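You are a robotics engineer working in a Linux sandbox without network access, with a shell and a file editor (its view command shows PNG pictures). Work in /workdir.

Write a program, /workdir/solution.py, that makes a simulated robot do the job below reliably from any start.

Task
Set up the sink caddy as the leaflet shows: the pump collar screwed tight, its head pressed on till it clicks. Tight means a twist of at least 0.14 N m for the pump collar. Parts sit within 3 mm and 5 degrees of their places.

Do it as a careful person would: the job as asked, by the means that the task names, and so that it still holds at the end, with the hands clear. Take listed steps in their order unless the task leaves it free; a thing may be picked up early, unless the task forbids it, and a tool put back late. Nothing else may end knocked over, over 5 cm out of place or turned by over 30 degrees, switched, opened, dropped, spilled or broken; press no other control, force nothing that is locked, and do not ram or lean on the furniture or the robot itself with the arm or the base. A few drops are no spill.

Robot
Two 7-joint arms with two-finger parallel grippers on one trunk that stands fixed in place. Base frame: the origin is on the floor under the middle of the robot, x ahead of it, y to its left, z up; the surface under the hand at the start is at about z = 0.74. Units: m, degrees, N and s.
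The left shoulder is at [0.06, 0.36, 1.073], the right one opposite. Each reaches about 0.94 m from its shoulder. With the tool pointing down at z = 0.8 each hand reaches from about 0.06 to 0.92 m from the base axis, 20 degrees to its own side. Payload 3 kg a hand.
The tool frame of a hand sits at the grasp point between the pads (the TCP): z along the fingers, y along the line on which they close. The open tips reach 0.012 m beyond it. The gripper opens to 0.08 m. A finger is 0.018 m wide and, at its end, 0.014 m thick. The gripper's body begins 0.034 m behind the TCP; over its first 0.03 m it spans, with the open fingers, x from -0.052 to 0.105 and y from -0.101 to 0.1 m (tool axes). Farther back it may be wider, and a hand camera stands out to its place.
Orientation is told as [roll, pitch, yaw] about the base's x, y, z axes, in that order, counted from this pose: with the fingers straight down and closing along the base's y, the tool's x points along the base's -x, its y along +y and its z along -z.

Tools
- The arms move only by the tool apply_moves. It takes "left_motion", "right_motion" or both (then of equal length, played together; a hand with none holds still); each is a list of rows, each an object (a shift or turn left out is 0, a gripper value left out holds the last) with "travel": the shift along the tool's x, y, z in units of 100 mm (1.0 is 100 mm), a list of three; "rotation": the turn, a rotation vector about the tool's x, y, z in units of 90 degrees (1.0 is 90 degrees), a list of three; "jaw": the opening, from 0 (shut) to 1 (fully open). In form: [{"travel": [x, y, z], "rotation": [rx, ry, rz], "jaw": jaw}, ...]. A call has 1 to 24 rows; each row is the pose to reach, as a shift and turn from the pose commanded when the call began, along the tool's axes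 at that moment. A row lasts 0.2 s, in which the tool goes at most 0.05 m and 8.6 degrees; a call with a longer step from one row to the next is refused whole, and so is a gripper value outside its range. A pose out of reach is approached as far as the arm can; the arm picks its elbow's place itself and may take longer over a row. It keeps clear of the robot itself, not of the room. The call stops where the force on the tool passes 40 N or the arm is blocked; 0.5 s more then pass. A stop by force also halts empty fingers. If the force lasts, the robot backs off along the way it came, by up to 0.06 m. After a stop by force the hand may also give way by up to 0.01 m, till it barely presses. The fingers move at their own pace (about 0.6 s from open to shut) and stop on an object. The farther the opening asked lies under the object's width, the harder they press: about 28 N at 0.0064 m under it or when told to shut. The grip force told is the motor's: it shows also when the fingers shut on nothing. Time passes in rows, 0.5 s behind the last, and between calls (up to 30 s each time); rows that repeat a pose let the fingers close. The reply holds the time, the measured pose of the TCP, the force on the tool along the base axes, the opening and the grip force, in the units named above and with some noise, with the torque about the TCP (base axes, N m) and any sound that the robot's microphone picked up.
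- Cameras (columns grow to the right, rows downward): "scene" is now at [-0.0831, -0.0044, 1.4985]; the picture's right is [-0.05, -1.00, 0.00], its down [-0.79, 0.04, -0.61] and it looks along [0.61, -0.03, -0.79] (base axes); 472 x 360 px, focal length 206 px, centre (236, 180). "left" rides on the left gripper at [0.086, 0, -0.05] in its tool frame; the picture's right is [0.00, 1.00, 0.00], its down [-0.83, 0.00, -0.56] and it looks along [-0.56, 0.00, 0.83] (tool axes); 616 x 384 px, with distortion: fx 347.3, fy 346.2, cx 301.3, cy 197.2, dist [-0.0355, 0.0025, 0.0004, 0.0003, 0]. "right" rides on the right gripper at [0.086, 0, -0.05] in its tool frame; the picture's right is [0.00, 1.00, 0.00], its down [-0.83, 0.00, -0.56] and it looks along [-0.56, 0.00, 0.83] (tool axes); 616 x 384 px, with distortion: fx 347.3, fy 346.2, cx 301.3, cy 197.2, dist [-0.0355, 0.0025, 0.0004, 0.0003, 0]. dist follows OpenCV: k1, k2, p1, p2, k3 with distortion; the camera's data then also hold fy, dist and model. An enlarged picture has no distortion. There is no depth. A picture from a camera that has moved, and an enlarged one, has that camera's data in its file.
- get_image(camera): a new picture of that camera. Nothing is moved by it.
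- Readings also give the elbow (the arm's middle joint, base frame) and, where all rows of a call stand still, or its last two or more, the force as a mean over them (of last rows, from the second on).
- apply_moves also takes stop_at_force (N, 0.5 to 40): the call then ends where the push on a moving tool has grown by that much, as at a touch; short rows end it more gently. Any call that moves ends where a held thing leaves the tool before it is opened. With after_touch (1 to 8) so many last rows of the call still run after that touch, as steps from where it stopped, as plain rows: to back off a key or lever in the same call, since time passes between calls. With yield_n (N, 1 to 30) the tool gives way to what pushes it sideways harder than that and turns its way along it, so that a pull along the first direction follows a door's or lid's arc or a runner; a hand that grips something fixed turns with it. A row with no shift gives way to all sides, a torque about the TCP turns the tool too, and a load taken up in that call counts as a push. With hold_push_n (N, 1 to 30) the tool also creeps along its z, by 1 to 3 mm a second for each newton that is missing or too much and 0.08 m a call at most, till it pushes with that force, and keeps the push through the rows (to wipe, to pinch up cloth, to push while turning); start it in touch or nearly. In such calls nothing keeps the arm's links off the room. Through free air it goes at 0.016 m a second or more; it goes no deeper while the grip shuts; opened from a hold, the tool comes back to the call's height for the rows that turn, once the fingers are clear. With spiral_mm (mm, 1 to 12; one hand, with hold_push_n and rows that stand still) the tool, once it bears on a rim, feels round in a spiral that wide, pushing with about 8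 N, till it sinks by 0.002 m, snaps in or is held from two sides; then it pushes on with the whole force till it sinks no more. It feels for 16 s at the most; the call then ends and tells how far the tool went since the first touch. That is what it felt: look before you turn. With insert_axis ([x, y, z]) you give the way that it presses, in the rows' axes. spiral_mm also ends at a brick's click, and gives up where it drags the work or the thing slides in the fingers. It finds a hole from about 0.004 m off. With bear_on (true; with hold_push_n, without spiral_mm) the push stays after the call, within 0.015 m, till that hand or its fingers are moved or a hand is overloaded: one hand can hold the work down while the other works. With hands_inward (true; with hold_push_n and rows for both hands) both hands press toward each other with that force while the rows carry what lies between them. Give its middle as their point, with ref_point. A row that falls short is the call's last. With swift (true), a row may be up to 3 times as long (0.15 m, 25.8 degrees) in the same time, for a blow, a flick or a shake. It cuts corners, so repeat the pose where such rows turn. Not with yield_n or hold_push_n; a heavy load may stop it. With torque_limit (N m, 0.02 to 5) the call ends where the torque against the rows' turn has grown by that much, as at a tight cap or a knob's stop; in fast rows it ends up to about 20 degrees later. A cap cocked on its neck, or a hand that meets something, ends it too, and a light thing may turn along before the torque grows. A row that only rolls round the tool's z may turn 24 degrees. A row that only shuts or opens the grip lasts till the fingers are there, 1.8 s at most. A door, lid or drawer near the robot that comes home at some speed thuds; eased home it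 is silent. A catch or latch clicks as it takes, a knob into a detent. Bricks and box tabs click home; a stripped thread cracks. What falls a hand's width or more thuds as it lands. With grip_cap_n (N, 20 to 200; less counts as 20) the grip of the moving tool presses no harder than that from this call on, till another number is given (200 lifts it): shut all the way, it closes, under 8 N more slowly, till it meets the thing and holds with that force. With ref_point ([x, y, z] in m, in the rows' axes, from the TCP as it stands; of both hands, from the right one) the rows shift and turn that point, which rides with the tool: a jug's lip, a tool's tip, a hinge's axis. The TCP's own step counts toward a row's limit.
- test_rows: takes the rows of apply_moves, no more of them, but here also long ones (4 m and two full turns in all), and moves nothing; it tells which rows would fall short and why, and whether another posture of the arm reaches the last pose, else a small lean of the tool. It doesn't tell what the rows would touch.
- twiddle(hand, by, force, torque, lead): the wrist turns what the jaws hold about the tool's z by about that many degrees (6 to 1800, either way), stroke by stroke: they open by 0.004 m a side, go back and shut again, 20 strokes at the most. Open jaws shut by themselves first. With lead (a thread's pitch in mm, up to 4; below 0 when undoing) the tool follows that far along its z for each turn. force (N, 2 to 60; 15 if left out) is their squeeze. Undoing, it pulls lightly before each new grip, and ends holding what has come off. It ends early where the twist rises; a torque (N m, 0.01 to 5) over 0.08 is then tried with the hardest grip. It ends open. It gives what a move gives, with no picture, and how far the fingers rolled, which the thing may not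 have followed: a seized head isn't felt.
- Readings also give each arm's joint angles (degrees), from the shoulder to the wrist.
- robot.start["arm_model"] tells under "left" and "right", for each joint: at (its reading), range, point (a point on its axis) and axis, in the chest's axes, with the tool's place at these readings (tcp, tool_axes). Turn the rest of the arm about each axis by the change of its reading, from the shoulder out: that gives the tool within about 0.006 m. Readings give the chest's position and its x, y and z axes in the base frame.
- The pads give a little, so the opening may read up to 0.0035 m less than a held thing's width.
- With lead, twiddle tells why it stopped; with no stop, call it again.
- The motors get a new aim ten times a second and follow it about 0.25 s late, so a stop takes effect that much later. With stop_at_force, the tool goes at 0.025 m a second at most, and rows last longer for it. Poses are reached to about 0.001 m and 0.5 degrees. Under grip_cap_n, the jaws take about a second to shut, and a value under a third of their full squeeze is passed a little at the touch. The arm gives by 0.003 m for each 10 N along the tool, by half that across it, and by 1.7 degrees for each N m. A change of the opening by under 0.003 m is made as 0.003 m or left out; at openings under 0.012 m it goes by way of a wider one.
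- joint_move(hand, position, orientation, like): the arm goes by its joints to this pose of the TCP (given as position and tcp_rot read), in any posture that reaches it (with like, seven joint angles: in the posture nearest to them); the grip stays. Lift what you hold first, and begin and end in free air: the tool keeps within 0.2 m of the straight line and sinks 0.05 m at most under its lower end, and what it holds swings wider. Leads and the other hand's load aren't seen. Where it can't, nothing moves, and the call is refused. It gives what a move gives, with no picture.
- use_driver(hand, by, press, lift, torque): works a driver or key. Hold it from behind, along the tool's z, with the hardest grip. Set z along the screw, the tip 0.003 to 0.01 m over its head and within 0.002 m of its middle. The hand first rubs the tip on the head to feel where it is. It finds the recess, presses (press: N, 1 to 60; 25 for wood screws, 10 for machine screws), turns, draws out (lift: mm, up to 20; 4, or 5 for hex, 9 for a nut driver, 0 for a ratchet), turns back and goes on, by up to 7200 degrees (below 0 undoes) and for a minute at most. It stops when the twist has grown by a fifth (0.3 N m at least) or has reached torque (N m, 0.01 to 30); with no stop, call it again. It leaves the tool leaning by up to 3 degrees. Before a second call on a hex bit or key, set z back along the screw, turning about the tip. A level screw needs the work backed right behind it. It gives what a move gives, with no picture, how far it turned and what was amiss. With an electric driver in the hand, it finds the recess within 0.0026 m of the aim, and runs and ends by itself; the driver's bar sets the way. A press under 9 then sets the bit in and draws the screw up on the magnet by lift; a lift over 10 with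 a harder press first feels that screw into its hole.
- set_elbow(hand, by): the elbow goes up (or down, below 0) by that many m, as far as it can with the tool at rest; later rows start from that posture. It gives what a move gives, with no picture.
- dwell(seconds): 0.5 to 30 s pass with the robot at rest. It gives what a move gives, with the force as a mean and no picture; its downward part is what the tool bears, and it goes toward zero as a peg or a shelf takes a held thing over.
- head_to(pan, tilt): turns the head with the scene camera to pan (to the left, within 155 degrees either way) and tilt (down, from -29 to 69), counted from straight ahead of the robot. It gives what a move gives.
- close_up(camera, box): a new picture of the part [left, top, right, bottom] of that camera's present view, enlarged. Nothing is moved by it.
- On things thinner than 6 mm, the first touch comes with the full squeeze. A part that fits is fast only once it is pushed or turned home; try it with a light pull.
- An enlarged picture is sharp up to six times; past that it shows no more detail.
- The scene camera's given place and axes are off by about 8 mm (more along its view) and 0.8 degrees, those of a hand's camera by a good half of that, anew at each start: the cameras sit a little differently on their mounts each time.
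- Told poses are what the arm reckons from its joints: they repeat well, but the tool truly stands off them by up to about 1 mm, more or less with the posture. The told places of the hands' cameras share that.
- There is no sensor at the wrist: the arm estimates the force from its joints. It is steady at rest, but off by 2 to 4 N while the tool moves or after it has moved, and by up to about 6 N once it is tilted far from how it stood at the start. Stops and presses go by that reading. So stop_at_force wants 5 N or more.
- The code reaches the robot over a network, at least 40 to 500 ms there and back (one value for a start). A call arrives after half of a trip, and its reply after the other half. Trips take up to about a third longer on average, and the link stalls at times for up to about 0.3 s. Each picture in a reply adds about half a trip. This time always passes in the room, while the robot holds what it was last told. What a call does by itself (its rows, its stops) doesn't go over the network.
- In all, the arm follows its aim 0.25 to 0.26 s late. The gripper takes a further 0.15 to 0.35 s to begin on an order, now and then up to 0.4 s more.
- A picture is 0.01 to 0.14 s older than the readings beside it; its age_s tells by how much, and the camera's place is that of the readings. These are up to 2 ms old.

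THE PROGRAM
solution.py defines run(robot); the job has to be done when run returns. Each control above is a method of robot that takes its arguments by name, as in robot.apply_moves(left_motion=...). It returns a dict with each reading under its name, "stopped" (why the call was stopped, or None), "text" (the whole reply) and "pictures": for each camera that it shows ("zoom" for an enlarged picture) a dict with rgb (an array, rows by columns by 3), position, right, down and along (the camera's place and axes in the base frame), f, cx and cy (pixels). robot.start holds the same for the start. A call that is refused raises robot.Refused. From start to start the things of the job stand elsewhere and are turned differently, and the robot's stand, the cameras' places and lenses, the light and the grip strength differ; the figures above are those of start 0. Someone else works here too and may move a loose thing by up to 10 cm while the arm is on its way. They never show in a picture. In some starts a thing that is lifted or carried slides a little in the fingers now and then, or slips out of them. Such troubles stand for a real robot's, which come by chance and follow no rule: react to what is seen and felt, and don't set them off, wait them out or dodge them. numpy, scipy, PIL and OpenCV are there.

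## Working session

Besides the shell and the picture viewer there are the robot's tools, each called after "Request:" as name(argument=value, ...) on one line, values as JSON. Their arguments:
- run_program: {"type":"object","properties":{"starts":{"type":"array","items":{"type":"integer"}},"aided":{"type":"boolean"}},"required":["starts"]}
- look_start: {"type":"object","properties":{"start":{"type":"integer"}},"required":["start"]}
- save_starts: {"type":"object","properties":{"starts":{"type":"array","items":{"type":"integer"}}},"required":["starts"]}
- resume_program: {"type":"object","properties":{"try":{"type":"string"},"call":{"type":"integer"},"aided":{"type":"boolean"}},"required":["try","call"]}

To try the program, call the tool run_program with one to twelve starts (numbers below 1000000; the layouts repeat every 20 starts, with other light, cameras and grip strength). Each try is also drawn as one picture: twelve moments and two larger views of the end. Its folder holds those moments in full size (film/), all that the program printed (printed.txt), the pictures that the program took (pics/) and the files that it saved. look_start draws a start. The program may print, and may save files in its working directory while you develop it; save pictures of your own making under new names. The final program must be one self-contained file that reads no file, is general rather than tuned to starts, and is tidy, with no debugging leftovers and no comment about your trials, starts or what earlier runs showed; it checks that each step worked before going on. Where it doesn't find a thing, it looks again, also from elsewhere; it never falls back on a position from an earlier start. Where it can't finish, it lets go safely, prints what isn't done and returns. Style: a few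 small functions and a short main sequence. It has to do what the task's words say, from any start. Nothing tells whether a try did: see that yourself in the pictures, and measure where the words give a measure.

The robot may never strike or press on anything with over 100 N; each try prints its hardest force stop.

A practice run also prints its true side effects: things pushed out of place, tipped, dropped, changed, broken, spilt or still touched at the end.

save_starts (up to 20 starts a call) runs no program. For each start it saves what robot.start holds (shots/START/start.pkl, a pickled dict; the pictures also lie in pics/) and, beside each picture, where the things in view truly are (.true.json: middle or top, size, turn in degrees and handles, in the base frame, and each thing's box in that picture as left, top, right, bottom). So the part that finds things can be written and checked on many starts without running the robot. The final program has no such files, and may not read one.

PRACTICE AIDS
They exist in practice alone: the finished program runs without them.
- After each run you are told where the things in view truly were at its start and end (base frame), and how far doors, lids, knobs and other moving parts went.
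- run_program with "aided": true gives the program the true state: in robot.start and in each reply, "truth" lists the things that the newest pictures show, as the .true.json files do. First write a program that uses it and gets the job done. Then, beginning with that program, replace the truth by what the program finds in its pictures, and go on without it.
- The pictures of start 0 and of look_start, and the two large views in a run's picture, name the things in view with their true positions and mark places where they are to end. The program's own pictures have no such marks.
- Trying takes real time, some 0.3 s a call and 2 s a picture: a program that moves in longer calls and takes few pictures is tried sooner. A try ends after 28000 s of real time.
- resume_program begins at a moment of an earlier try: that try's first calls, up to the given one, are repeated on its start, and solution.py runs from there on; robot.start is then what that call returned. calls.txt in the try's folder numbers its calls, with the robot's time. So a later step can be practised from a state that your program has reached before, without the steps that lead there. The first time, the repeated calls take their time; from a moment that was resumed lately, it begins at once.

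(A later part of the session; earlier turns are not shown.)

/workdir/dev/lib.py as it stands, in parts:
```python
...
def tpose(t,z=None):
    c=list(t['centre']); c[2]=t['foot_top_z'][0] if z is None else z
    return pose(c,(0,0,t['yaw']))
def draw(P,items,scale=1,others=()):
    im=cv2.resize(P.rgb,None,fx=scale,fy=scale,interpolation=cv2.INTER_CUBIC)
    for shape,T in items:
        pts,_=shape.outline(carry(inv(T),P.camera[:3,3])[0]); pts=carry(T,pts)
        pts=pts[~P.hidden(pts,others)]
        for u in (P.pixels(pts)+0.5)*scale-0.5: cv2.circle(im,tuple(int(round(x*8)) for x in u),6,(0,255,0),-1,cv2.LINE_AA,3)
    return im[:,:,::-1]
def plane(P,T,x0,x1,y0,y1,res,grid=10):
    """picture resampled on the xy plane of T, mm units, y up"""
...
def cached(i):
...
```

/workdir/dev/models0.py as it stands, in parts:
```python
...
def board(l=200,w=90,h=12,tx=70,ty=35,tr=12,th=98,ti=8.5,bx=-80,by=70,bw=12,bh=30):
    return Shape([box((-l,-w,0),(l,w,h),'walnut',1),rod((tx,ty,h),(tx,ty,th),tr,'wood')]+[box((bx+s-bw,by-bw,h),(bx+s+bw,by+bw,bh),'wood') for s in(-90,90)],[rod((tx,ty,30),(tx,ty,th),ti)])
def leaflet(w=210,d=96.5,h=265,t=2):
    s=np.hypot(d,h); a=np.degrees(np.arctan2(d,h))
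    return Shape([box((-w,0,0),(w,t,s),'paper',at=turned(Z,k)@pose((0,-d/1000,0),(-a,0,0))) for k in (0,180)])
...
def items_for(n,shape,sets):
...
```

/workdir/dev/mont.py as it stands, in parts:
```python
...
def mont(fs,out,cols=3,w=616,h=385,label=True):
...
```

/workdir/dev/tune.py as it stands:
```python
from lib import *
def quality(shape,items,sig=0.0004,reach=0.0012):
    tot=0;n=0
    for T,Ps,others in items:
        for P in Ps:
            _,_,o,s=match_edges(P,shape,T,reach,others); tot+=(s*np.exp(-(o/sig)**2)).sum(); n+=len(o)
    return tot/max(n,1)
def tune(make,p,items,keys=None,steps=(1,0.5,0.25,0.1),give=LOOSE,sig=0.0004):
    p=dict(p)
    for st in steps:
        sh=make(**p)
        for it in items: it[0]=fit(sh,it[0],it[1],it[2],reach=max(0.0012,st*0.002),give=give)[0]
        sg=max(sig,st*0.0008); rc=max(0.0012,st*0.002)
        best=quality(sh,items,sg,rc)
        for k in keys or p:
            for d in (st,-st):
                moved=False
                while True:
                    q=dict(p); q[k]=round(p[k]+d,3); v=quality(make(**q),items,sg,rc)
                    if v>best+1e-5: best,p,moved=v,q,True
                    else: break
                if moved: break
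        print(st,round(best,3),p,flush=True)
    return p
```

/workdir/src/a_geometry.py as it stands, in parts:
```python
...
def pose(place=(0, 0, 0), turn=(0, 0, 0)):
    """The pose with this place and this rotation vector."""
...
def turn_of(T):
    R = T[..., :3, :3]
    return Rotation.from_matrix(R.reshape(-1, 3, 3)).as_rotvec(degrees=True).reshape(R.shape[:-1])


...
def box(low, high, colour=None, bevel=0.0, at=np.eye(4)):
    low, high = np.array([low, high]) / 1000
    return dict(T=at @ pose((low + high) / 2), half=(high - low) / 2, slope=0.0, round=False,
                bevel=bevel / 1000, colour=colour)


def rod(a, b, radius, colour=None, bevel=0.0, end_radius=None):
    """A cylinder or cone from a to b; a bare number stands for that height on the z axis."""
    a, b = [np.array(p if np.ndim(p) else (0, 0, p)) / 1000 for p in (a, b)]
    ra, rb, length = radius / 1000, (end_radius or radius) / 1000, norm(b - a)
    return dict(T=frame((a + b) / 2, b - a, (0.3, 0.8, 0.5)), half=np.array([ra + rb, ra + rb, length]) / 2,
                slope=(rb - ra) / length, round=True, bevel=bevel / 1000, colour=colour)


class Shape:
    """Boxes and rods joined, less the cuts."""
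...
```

View /workdir/dev/m.png

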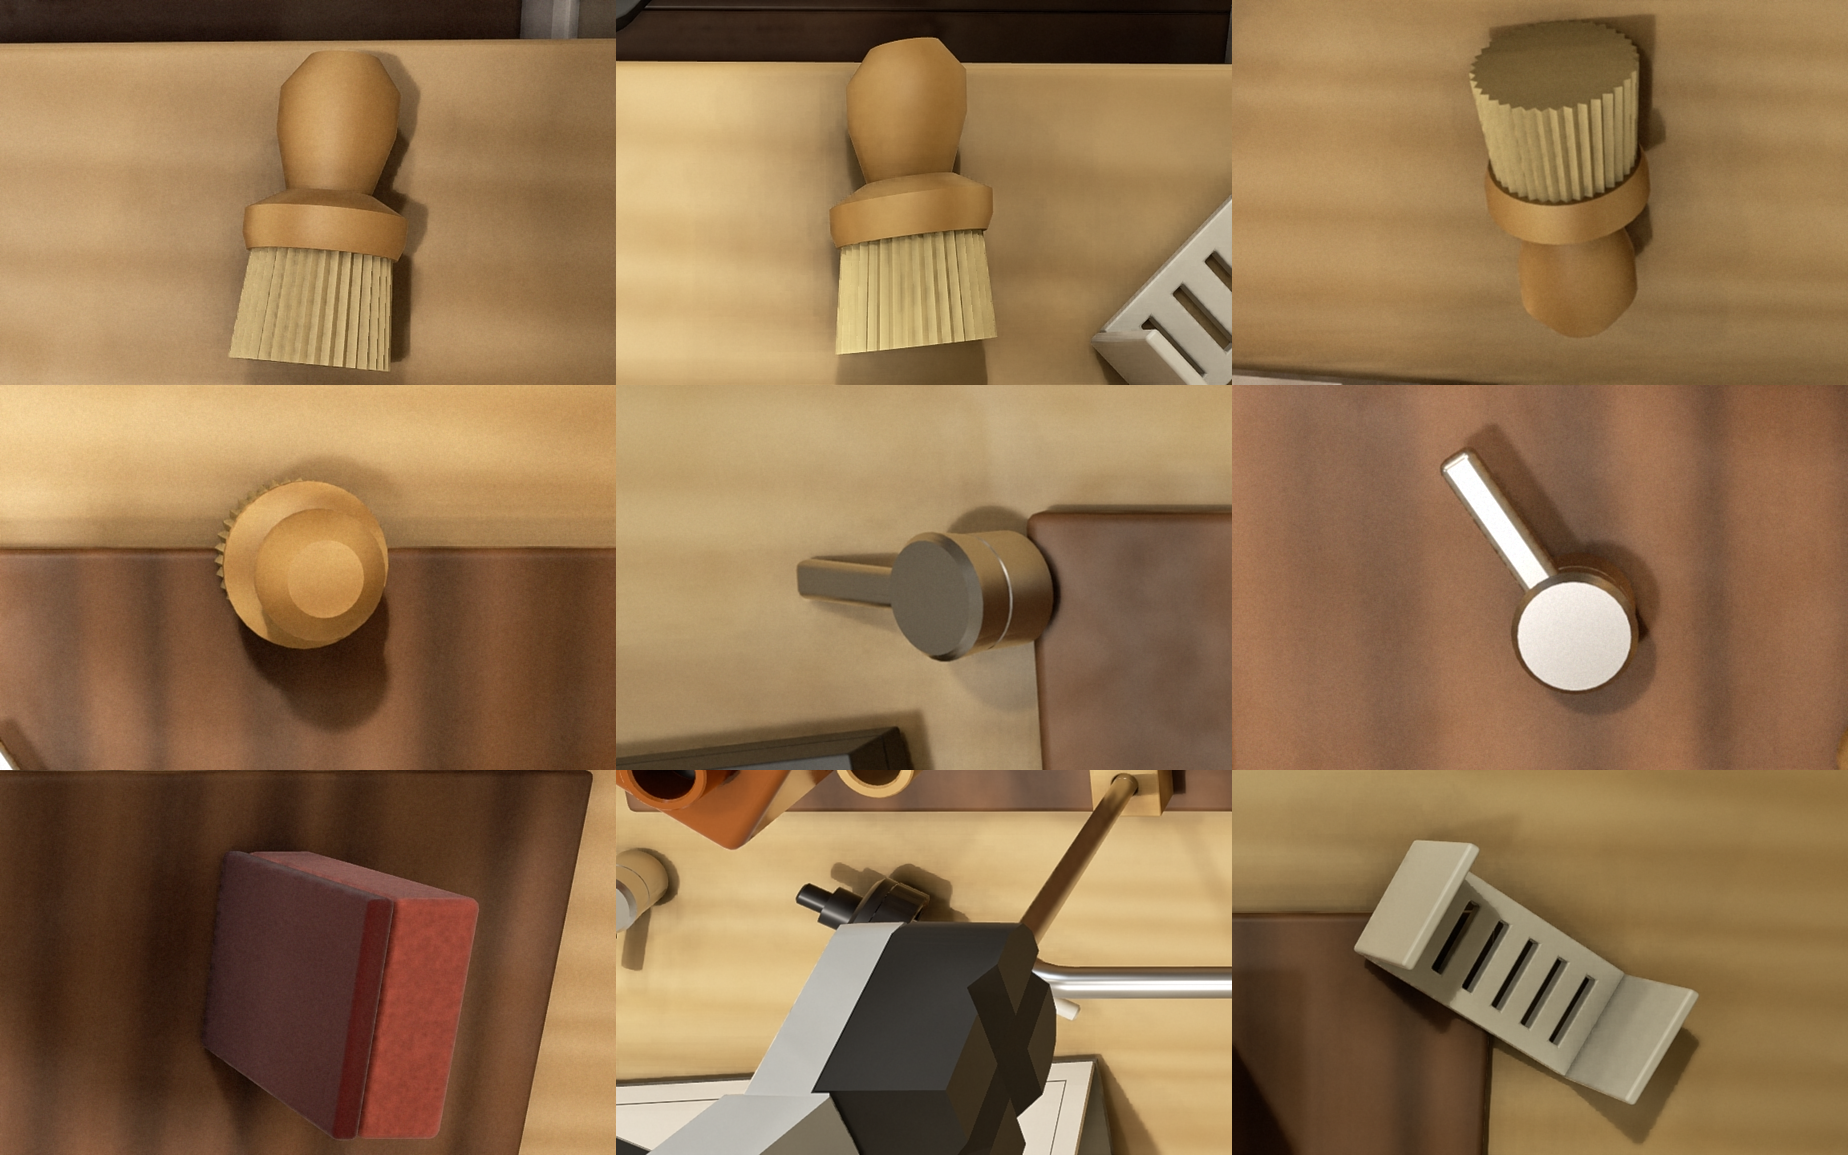

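```bash
cd /workdir/dev && export OPENBLAS_NUM_THREADS=1; cat > t6.py <<'E'
from models0 import *
def lathe(profile,colour): return [rod(z0,z1,r0,colour,end_radius=r1) for (z0,r0),(z1,r1) in zip(profile,profile[1:])]
def brush(r0=21,r1=18.5,z1=29,ra=19.5,rb=20.5,zb=32,rc=20.5,zc=38,zd=43,rd=11,ze=55,re=14.5,zf=66,rf=15.2,top=76,rt=9):
    return Shape(lathe([(0,r0),(z1,r1)],'bristle')+lathe([(z1,ra),(zb,rb),(zc,rc),(zd,rd),(ze,re),(zf,rf),(top,rt)],'wood'))
import inspect
def defaults(f): return {k:v.default for k,v in inspect.signature(f).parameters.items()}
if __name__=='__main__':
    sets=[cached(i) for i in (3,5,19,7,12)]
    it=items_for('brush',brush(),sets)
    for x in it: x[1]=x[1][:4]
    p=tune(brush,defaults(brush),it,steps=(1,0.5,0.25))
    sh=brush(**p); mont([draw(P,[(sh,T)]) for T,pp,_ in it for P in pp[:2]][:9],'m.png',3)
E
time python3 t6.py
```

```text
brush 1 score 0.58 moved [0.0029 4.4993] lean 90.3 z 0.7641
brush 2 score 0.51 moved [0.001  4.5455] lean 90.2 z 0.7630
brush 4 score 0.52 moved [0.0017 4.0303] lean 89.8 z 0.7612
brush 4 score 0.48 moved [0.0022 1.6111] lean 0.8 z 0.7540
brush 2 score 0.44 moved [0.0052 0.9351] lean 0.5 z 0.7452
1 0.594 {'r0': 21, 'r1': 19.5, 'z1': 28, 'ra': 20.5, 'rb': 20.5, 'zb': 32, 'rc': 21.5, 'zc': 38, 'zd': 43, 'rd': 11, 'ze': 55, 're': 14.5, 'zf': 69, 'rf': 15.2, 'top': 76, 'rt': 9}
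0.5 0.591 {'r0': 21.5, 'r1': 19.5, 'z1': 28, 'ra': 20.0, 'rb': 21.0, 'zb': 31.0, 'rc': 21.5, 'zc': 38, 'zd': 43, 'rd': 11, 'ze': 54.5, 're': 14.5, 'zf': 69, 'rf': 15.2, 'top': 76, 'rt': 9}
0.25 0.603 {'r0': 21.5, 'r1': 19.5, 'z1': 28, 'ra': 20.0, 'rb': 21.0, 'zb': 31.0, 'rc': 21.5, 'zc': 38, 'zd': 43.25, 'rd': 11, 'ze': 54.25, 're': 14.5, 'zf': 68.75, 'rf': 15.2, 'top': 76, 'rt': 9}
real	0m30.675s
user	0m26.650s
sys	0m4.011s
```

View /workdir/dev/m.png

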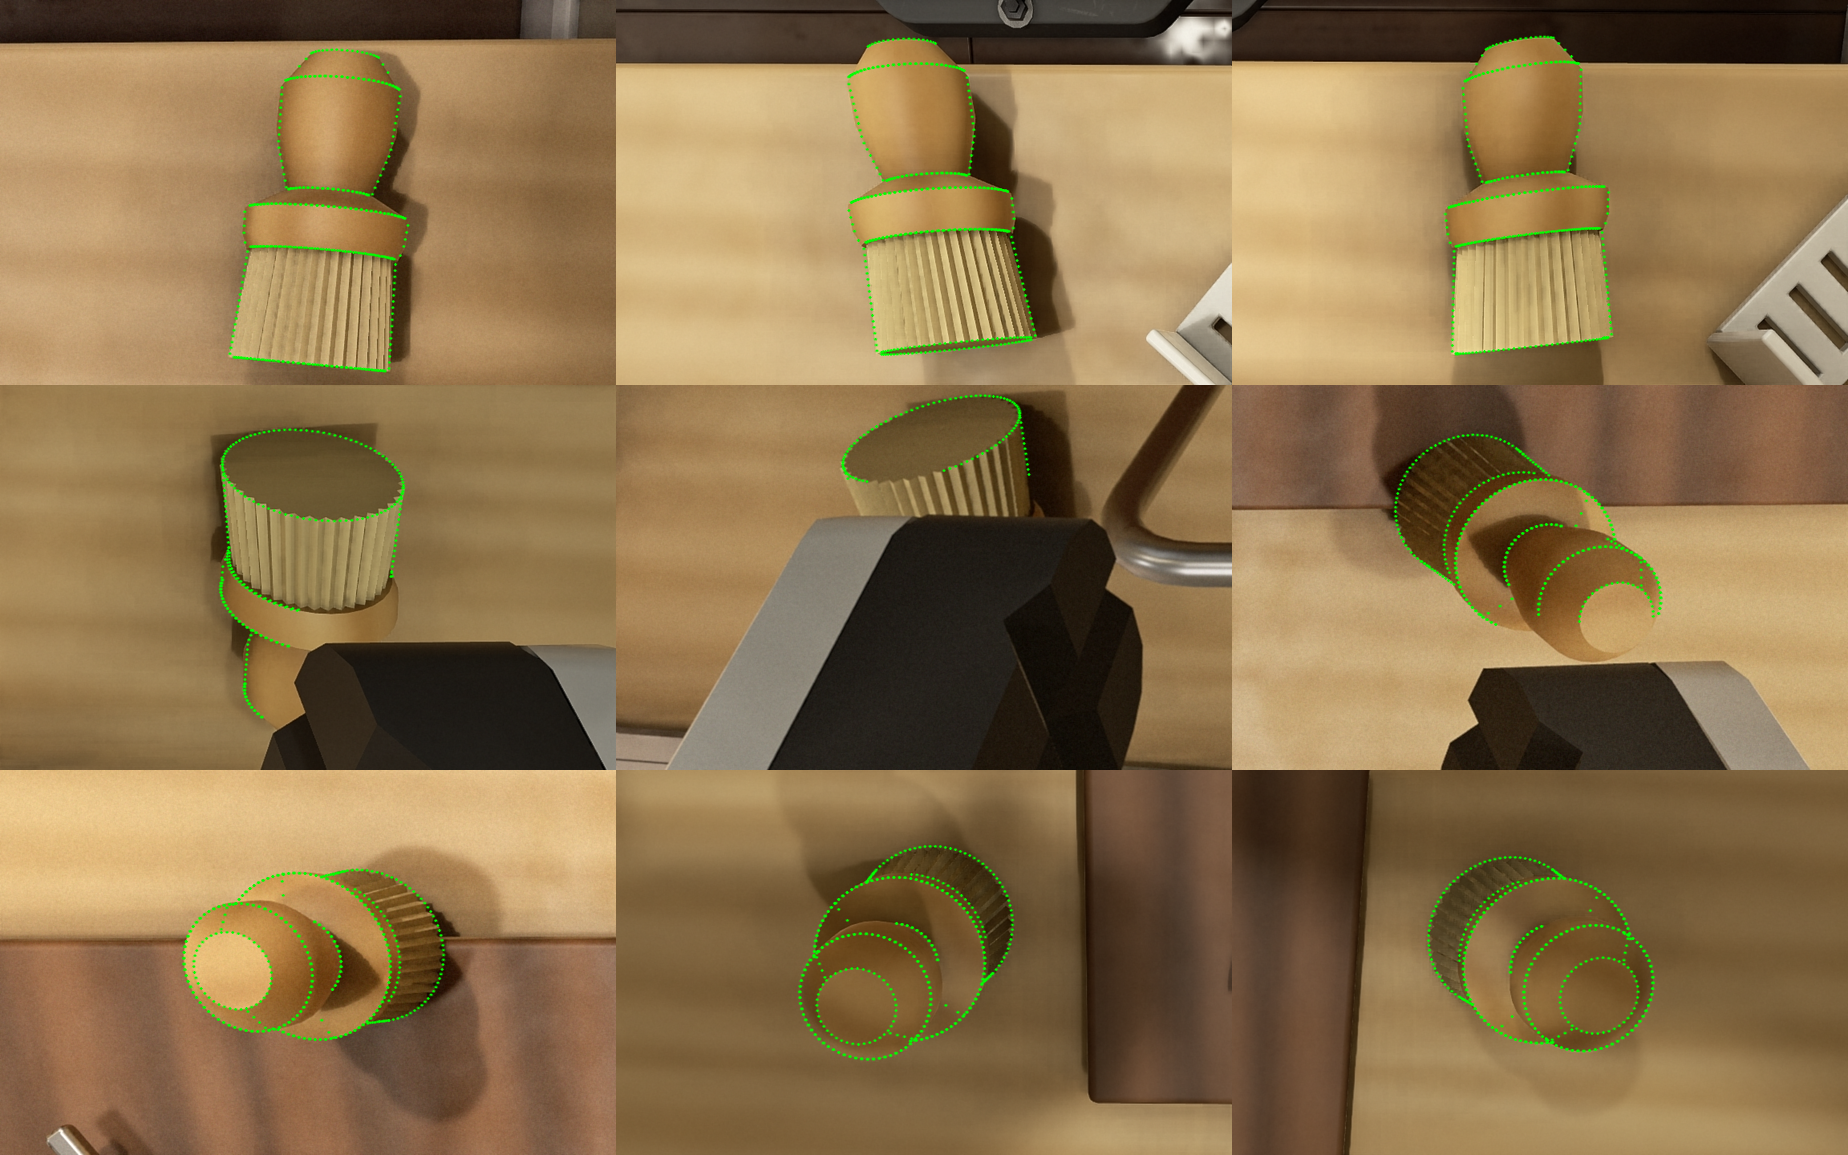

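```bash
cd /workdir/dev && export OPENBLAS_NUM_THREADS=1; cat > t7.py <<'E'
from t6 import *
def grid(w=19,l=44,h=42,t=3,bt=6,sw=12,sh=2.,sp=12,o=0,b=0.5): return Shape([box((-w,-l,0),(w,l,bt),'white'),box((-w,-l,0),(w,-l+t,h),'white',b),box((-w,l-t,0),(w,l,h),'white',b)],[box((-sw,k*sp-sh+o,0),(sw,k*sp+sh+o,bt)) for k in np.arange(6)-2.5])
def scourer(w=15,l=34,h=90,s=7.5,b=2.5,w2=15,l2=34): return Shape([box((-w,-l,0),(s,l,h),'pink',b),box((s,-l2,0),(w2,l2,h),'maroon',b)])
def head(r=12.5,h=22,c=1.5,cz=1.5,sw=4.2,sl=42.5,z0=13,z1=20,b=1.5): return Shape([rod(0,h-cz,r,'chrome'),rod(h-cz,h,r,'steel',end_radius=r-c),box((-sw,-sl,z0),(sw,-10,z1),'steel',b)])
MAKE.update(grid=grid,scourer=scourer,head=head)
n=sys.argv[1]; ids=eval(sys.argv[2]); lev=eval(sys.argv[3]); fixed=sys.argv[4].split(',') if len(sys.argv)>4 else []
sets=[cached(i) for i in ids]
print(sets[0][1][LONG[n]]['size'])
import io,contextlib
with contextlib.redirect_stdout(io.StringIO()): it=items_for(n,MAKE[n](),sets)
for x,s in zip(it,sets):
    x[1]=x[1][-4:]
    if lev: x[0]=fit(MAKE[n](),pose(np.r_[x[0][:2,3],0.752 if x[0][2,3]>0.746 else 0.74] if n!='rail' else np.r_[x[0][:2,3],0.752],(0,0,turn_of(x[0])[2])),x[1],give=LEVEL,reach=0.003)[0]
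p=defaults(MAKE[n]); p=tune(MAKE[n],p,it,[k for k in p if k not in fixed],steps=(1,0.5,0.25),give=(0.02,0.02,0.0001,0.1,0.1,20) if lev else LOOSE)
sh=MAKE[n](**p); mont([draw(P,[(sh,T)]) for T,pp,_ in it for P in pp[-1:]][:3],f'm_{n}.png',3)
E
(python3 t7.py bottle "(2,3,6,7,8,11,12)" 1 h0; python3 t7.py cup "(2,3,4,5,6,11,12)" 1;  python3 t7.py grid "(2,5,6,11,12,13)" 1; python3 t7.py scourer "(2,3,4,5)" 1) > o1.txt 2>&1 &
(python3 t7.py head "(2,3,7,8,11,12,14)" 1;python3 t7.py collar "(2,4,6,8,11,12,13)" 0; python3 t7.py rail "(2,3,4,5)" 1; python3 t7.py board "(2,3,4)" 1) > o2.txt 2>&1; wait; grep -v '^1 \|^0.5 ' o1.txt o2.txt -h; python3 -c "
import cv2,numpy as np
cv2.imwrite('m.png',np.vstack([cv2.imread(f'm_{n}.png') for n in ('bottle','cup','grid','scourer')]));cv2.imwrite('m2.png',np.vstack([cv2.imread(f'm_{n}.png') for n in ('head','collar','rail','board')]))"
```

```text
[0.053, 0.053, 0.099]
0.25 0.696 {'w': 25, 'h': 85, 'b': 4.5, 'nr': 12, 'top': 99, 'mr': 8.75}
[0.054, 0.054, 0.038]
0.25 0.762 {'r': 27, 'h': 37.75, 'ri': 23.75, 'f': 6.25}
[0.038, 0.088, 0.042]
0.25 0.706 {'w': 19, 'l': 43.5, 'h': 44.25, 't': 4, 'bt': 6, 'sw': 12, 'sh': 2.0, 'sp': 12, 'o': 0, 'b': -0.5}
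[0.03, 0.068, 0.09]
0.25 0.66 {'w': 15, 'l': 34, 'h': 90, 's': 7.5, 'b': 2.25, 'w2': 15, 'l2': 34}
[0.025, 0.055, 0.022]
0.25 0.63 {'r': 12.5, 'h': 22, 'c': 1.5, 'cz': 1.5, 'sw': 3.2, 'sl': 41.75, 'z0': 13, 'z1': 20.5, 'b': 1.5}
[0.033, 0.033, 0.111]
0.25 0.646 {'r': 16.5, 'h': 17, 'r1': 7.0, 'h1': 30, 'r2': 4, 'h2': 40.2, 'wr': 5.6, 'w1': -9.05, 'w2': -19.5, 'tr': 3.1, 'tip': -69.3, 'ir': 13.5}
[0.008, 0.19, 0.14]
0.25 0.471 {'x': 90, 'r': 4, 'h': 136, 'c': 19.5}
[0.4, 0.18, 0.098]
0.25 0.523 {'l': 198, 'w': 90, 'h': 12, 'tx': 66, 'ty': 35, 'tr': 11.75, 'th': 95.0, 'ti': 6.5, 'bx': -79.75, 'by': 70, 'bw': 12, 'bh': 31}
```

View /workdir/dev/m.png

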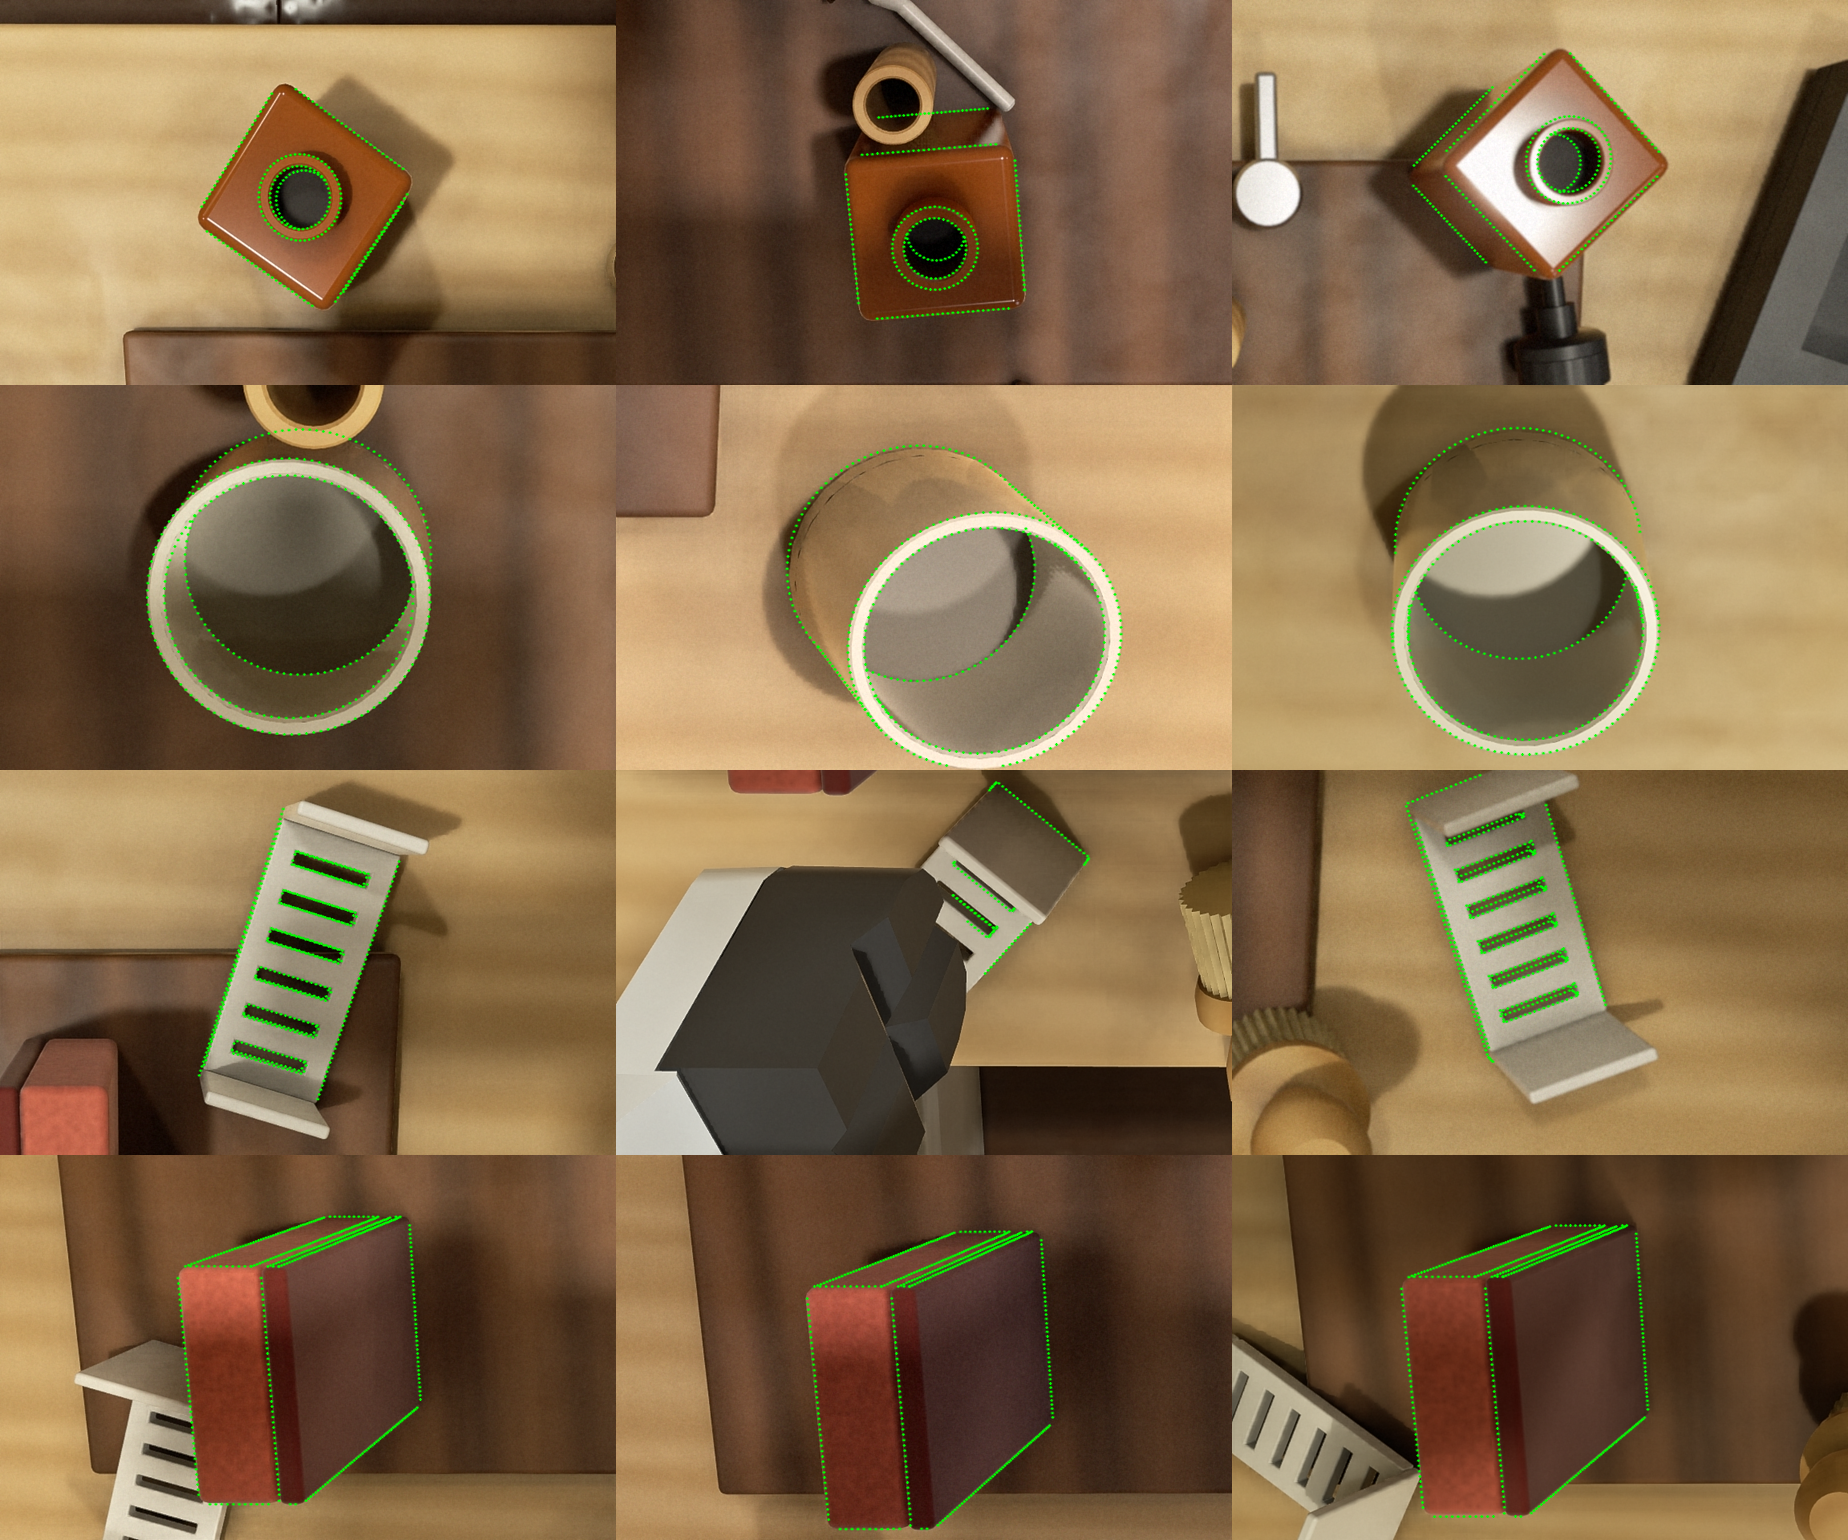

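View /workdir/dev/m2.png

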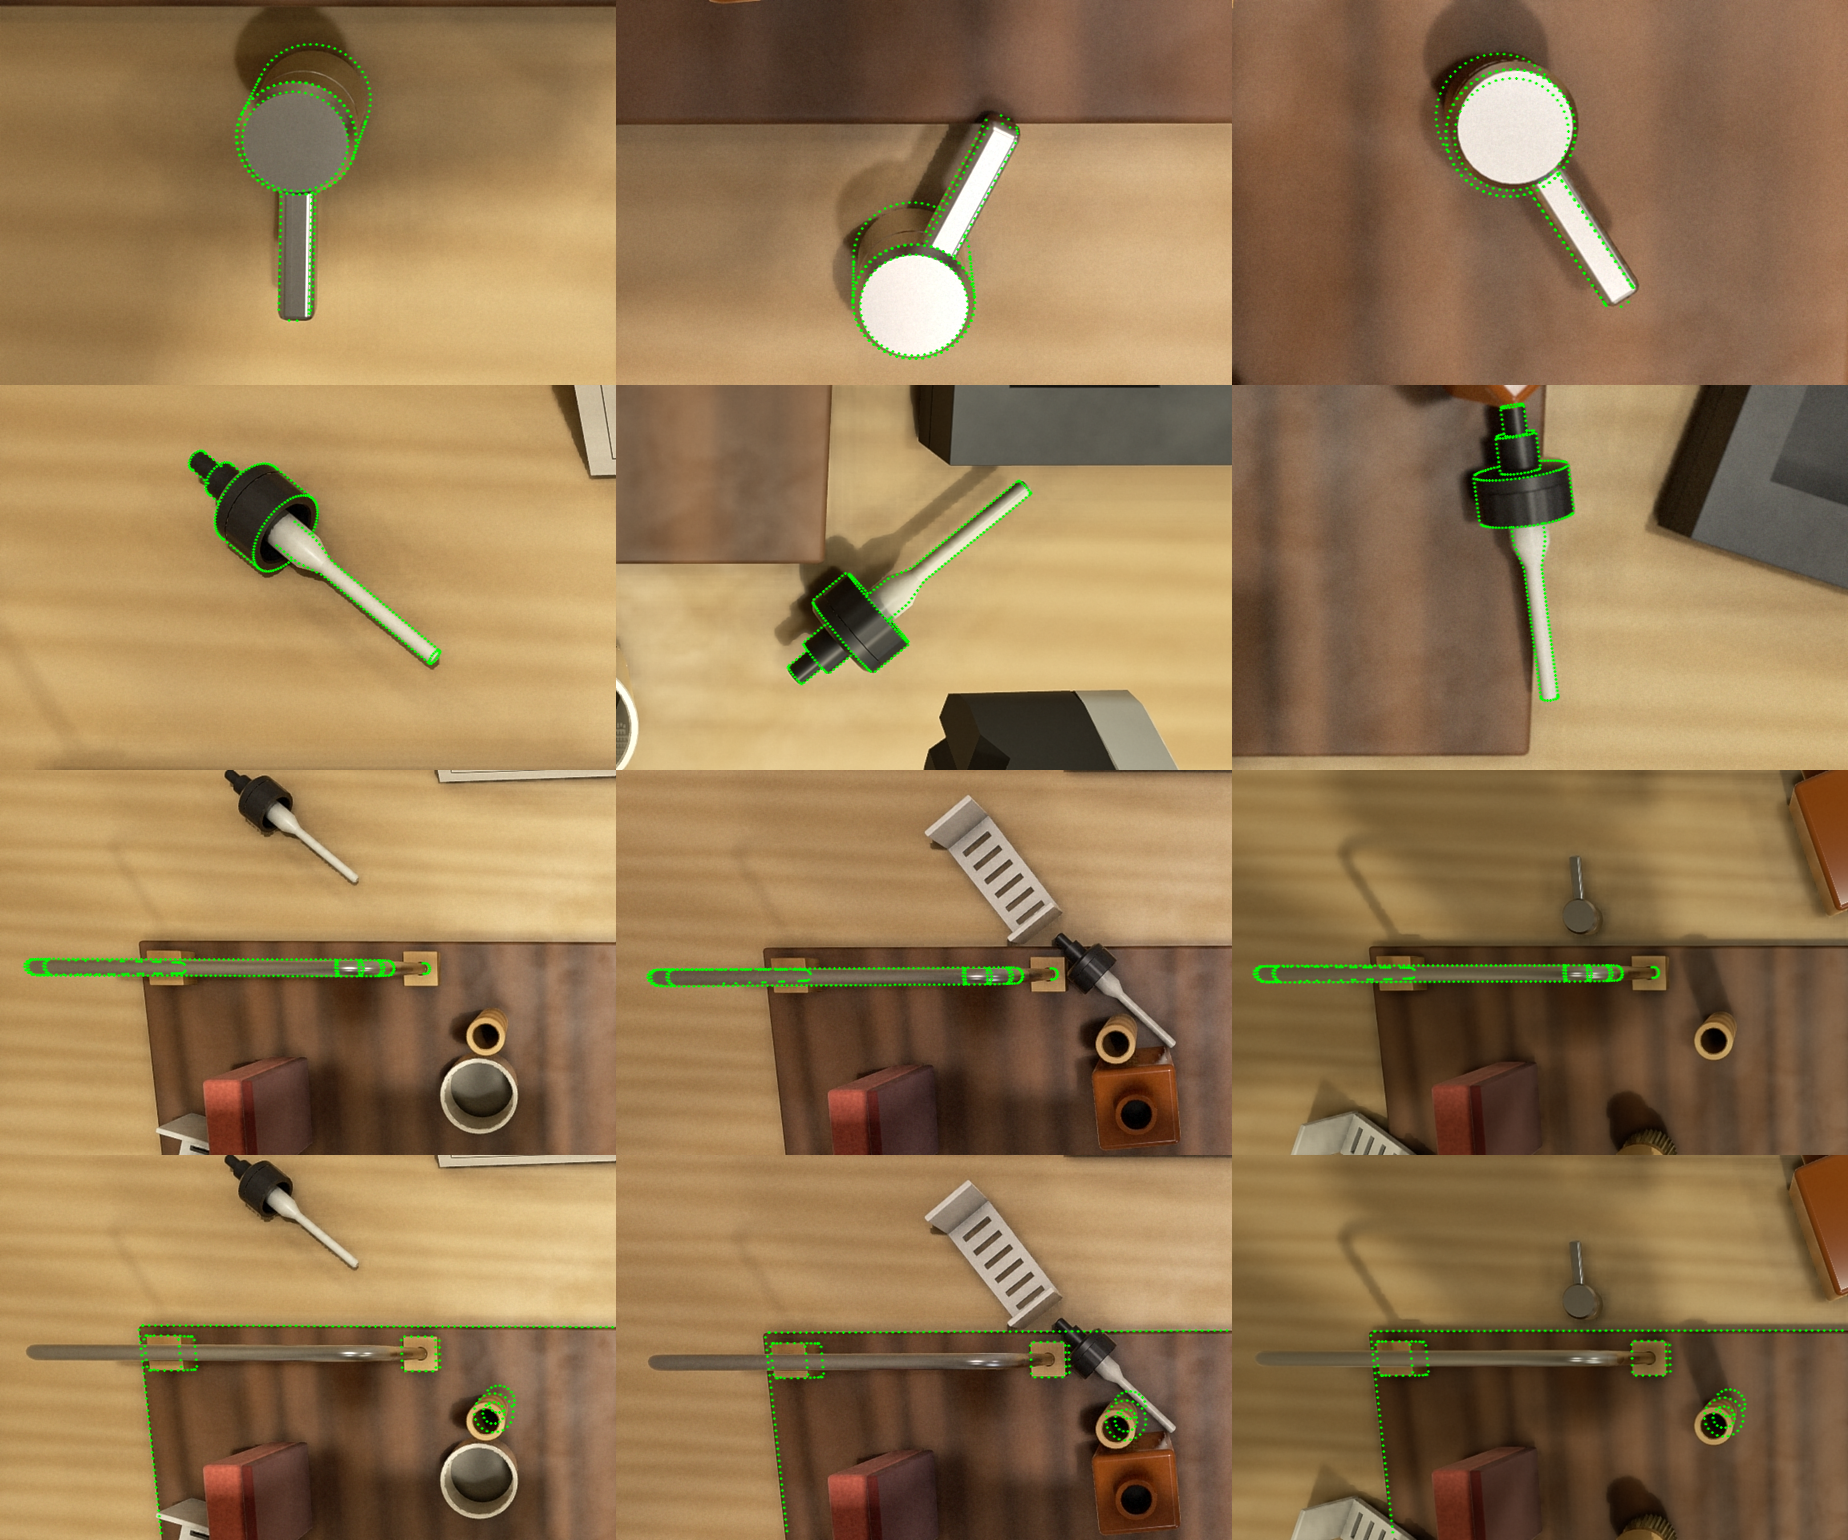

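```bash
cd /workdir/dev && export OPENBLAS_NUM_THREADS=1; cat > t8.py <<'E'
from t6 import *
ims=[]
for i in (2,4,12):
    Ps,tr,C=cached(i); W=[P for P in Ps if P.tag=='wide']
    B=tpose(tr[LONG['board']]); B,s=fit(board(),B,W,give=LEVEL,free=())
    print(s,B[:3,3],tr[LONG['board']]['centre'])
    for P in (W[1],W[-4]):
        ims.append(plane(P,B@pose((0,0,0.098)),30,110,10,60,0.13))
mont(ims,'m.png',3)
ims=[]
for i in (2,4,12,7):
    Ps,tr,C=cached(i); W=[P for P in Ps if P.tag=='wide']
    B=tpose(tr[LONG['leaflet']]); B,s=fit(leaflet(),B,W,give=LEVEL,free=(),reach=0.01); print(s,B[:3,3],tr[LONG['leaflet']])
    for P in (W[2],W[6],W[7]): ims.append(draw(P,[(leaflet(),B)]))
mont(ims[:9],'m2.png',3)
E
python3 t8.py
```

```text
0.44337756141132484 [0.5849 0.1517 0.74  ] [0.585, 0.15, 0.789]
0.48759258624635643 [0.5838 0.1508 0.7399] [0.585, 0.15, 0.789]
0.35052240114564837 [0.5849 0.1523 0.7402] [0.585, 0.15, 0.789]
0.32068286932398893 [ 0.8937 -0.0762  0.74  ] {'name': 'caddy leaflet', 'centre': [0.89, -0.079, 0.873], 'size': [0.42, 0.193, 0.265], 'yaw': -88.0, 'tilt': 0, 'foot_top_z': [0.74, 1.005]}
0.34393511222382267 [ 0.8989 -0.0533  0.7401] {'name': 'caddy leaflet', 'centre': [0.897, -0.053, 0.873], 'size': [0.42, 0.193, 0.265], 'yaw': -91.0, 'tilt': 0, 'foot_top_z': [0.74, 1.005]}
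0.3272373117062726 [ 0.8933 -0.0765  0.7401] {'name': 'caddy leaflet', 'centre': [0.892, -0.08, 0.873], 'size': [0.42, 0.193, 0.265], 'yaw': -85.0, 'tilt': 0, 'foot_top_z': [0.74, 1.005]}
0.3489209862499164 [ 0.8375 -0.0552  0.7399] {'name': 'caddy leaflet', 'centre': [0.835, -0.056, 0.873], 'size': [0.42, 0.193, 0.265], 'yaw': -88.0, 'tilt': 0, 'foot_top_z': [0.74, 1.005]}
```

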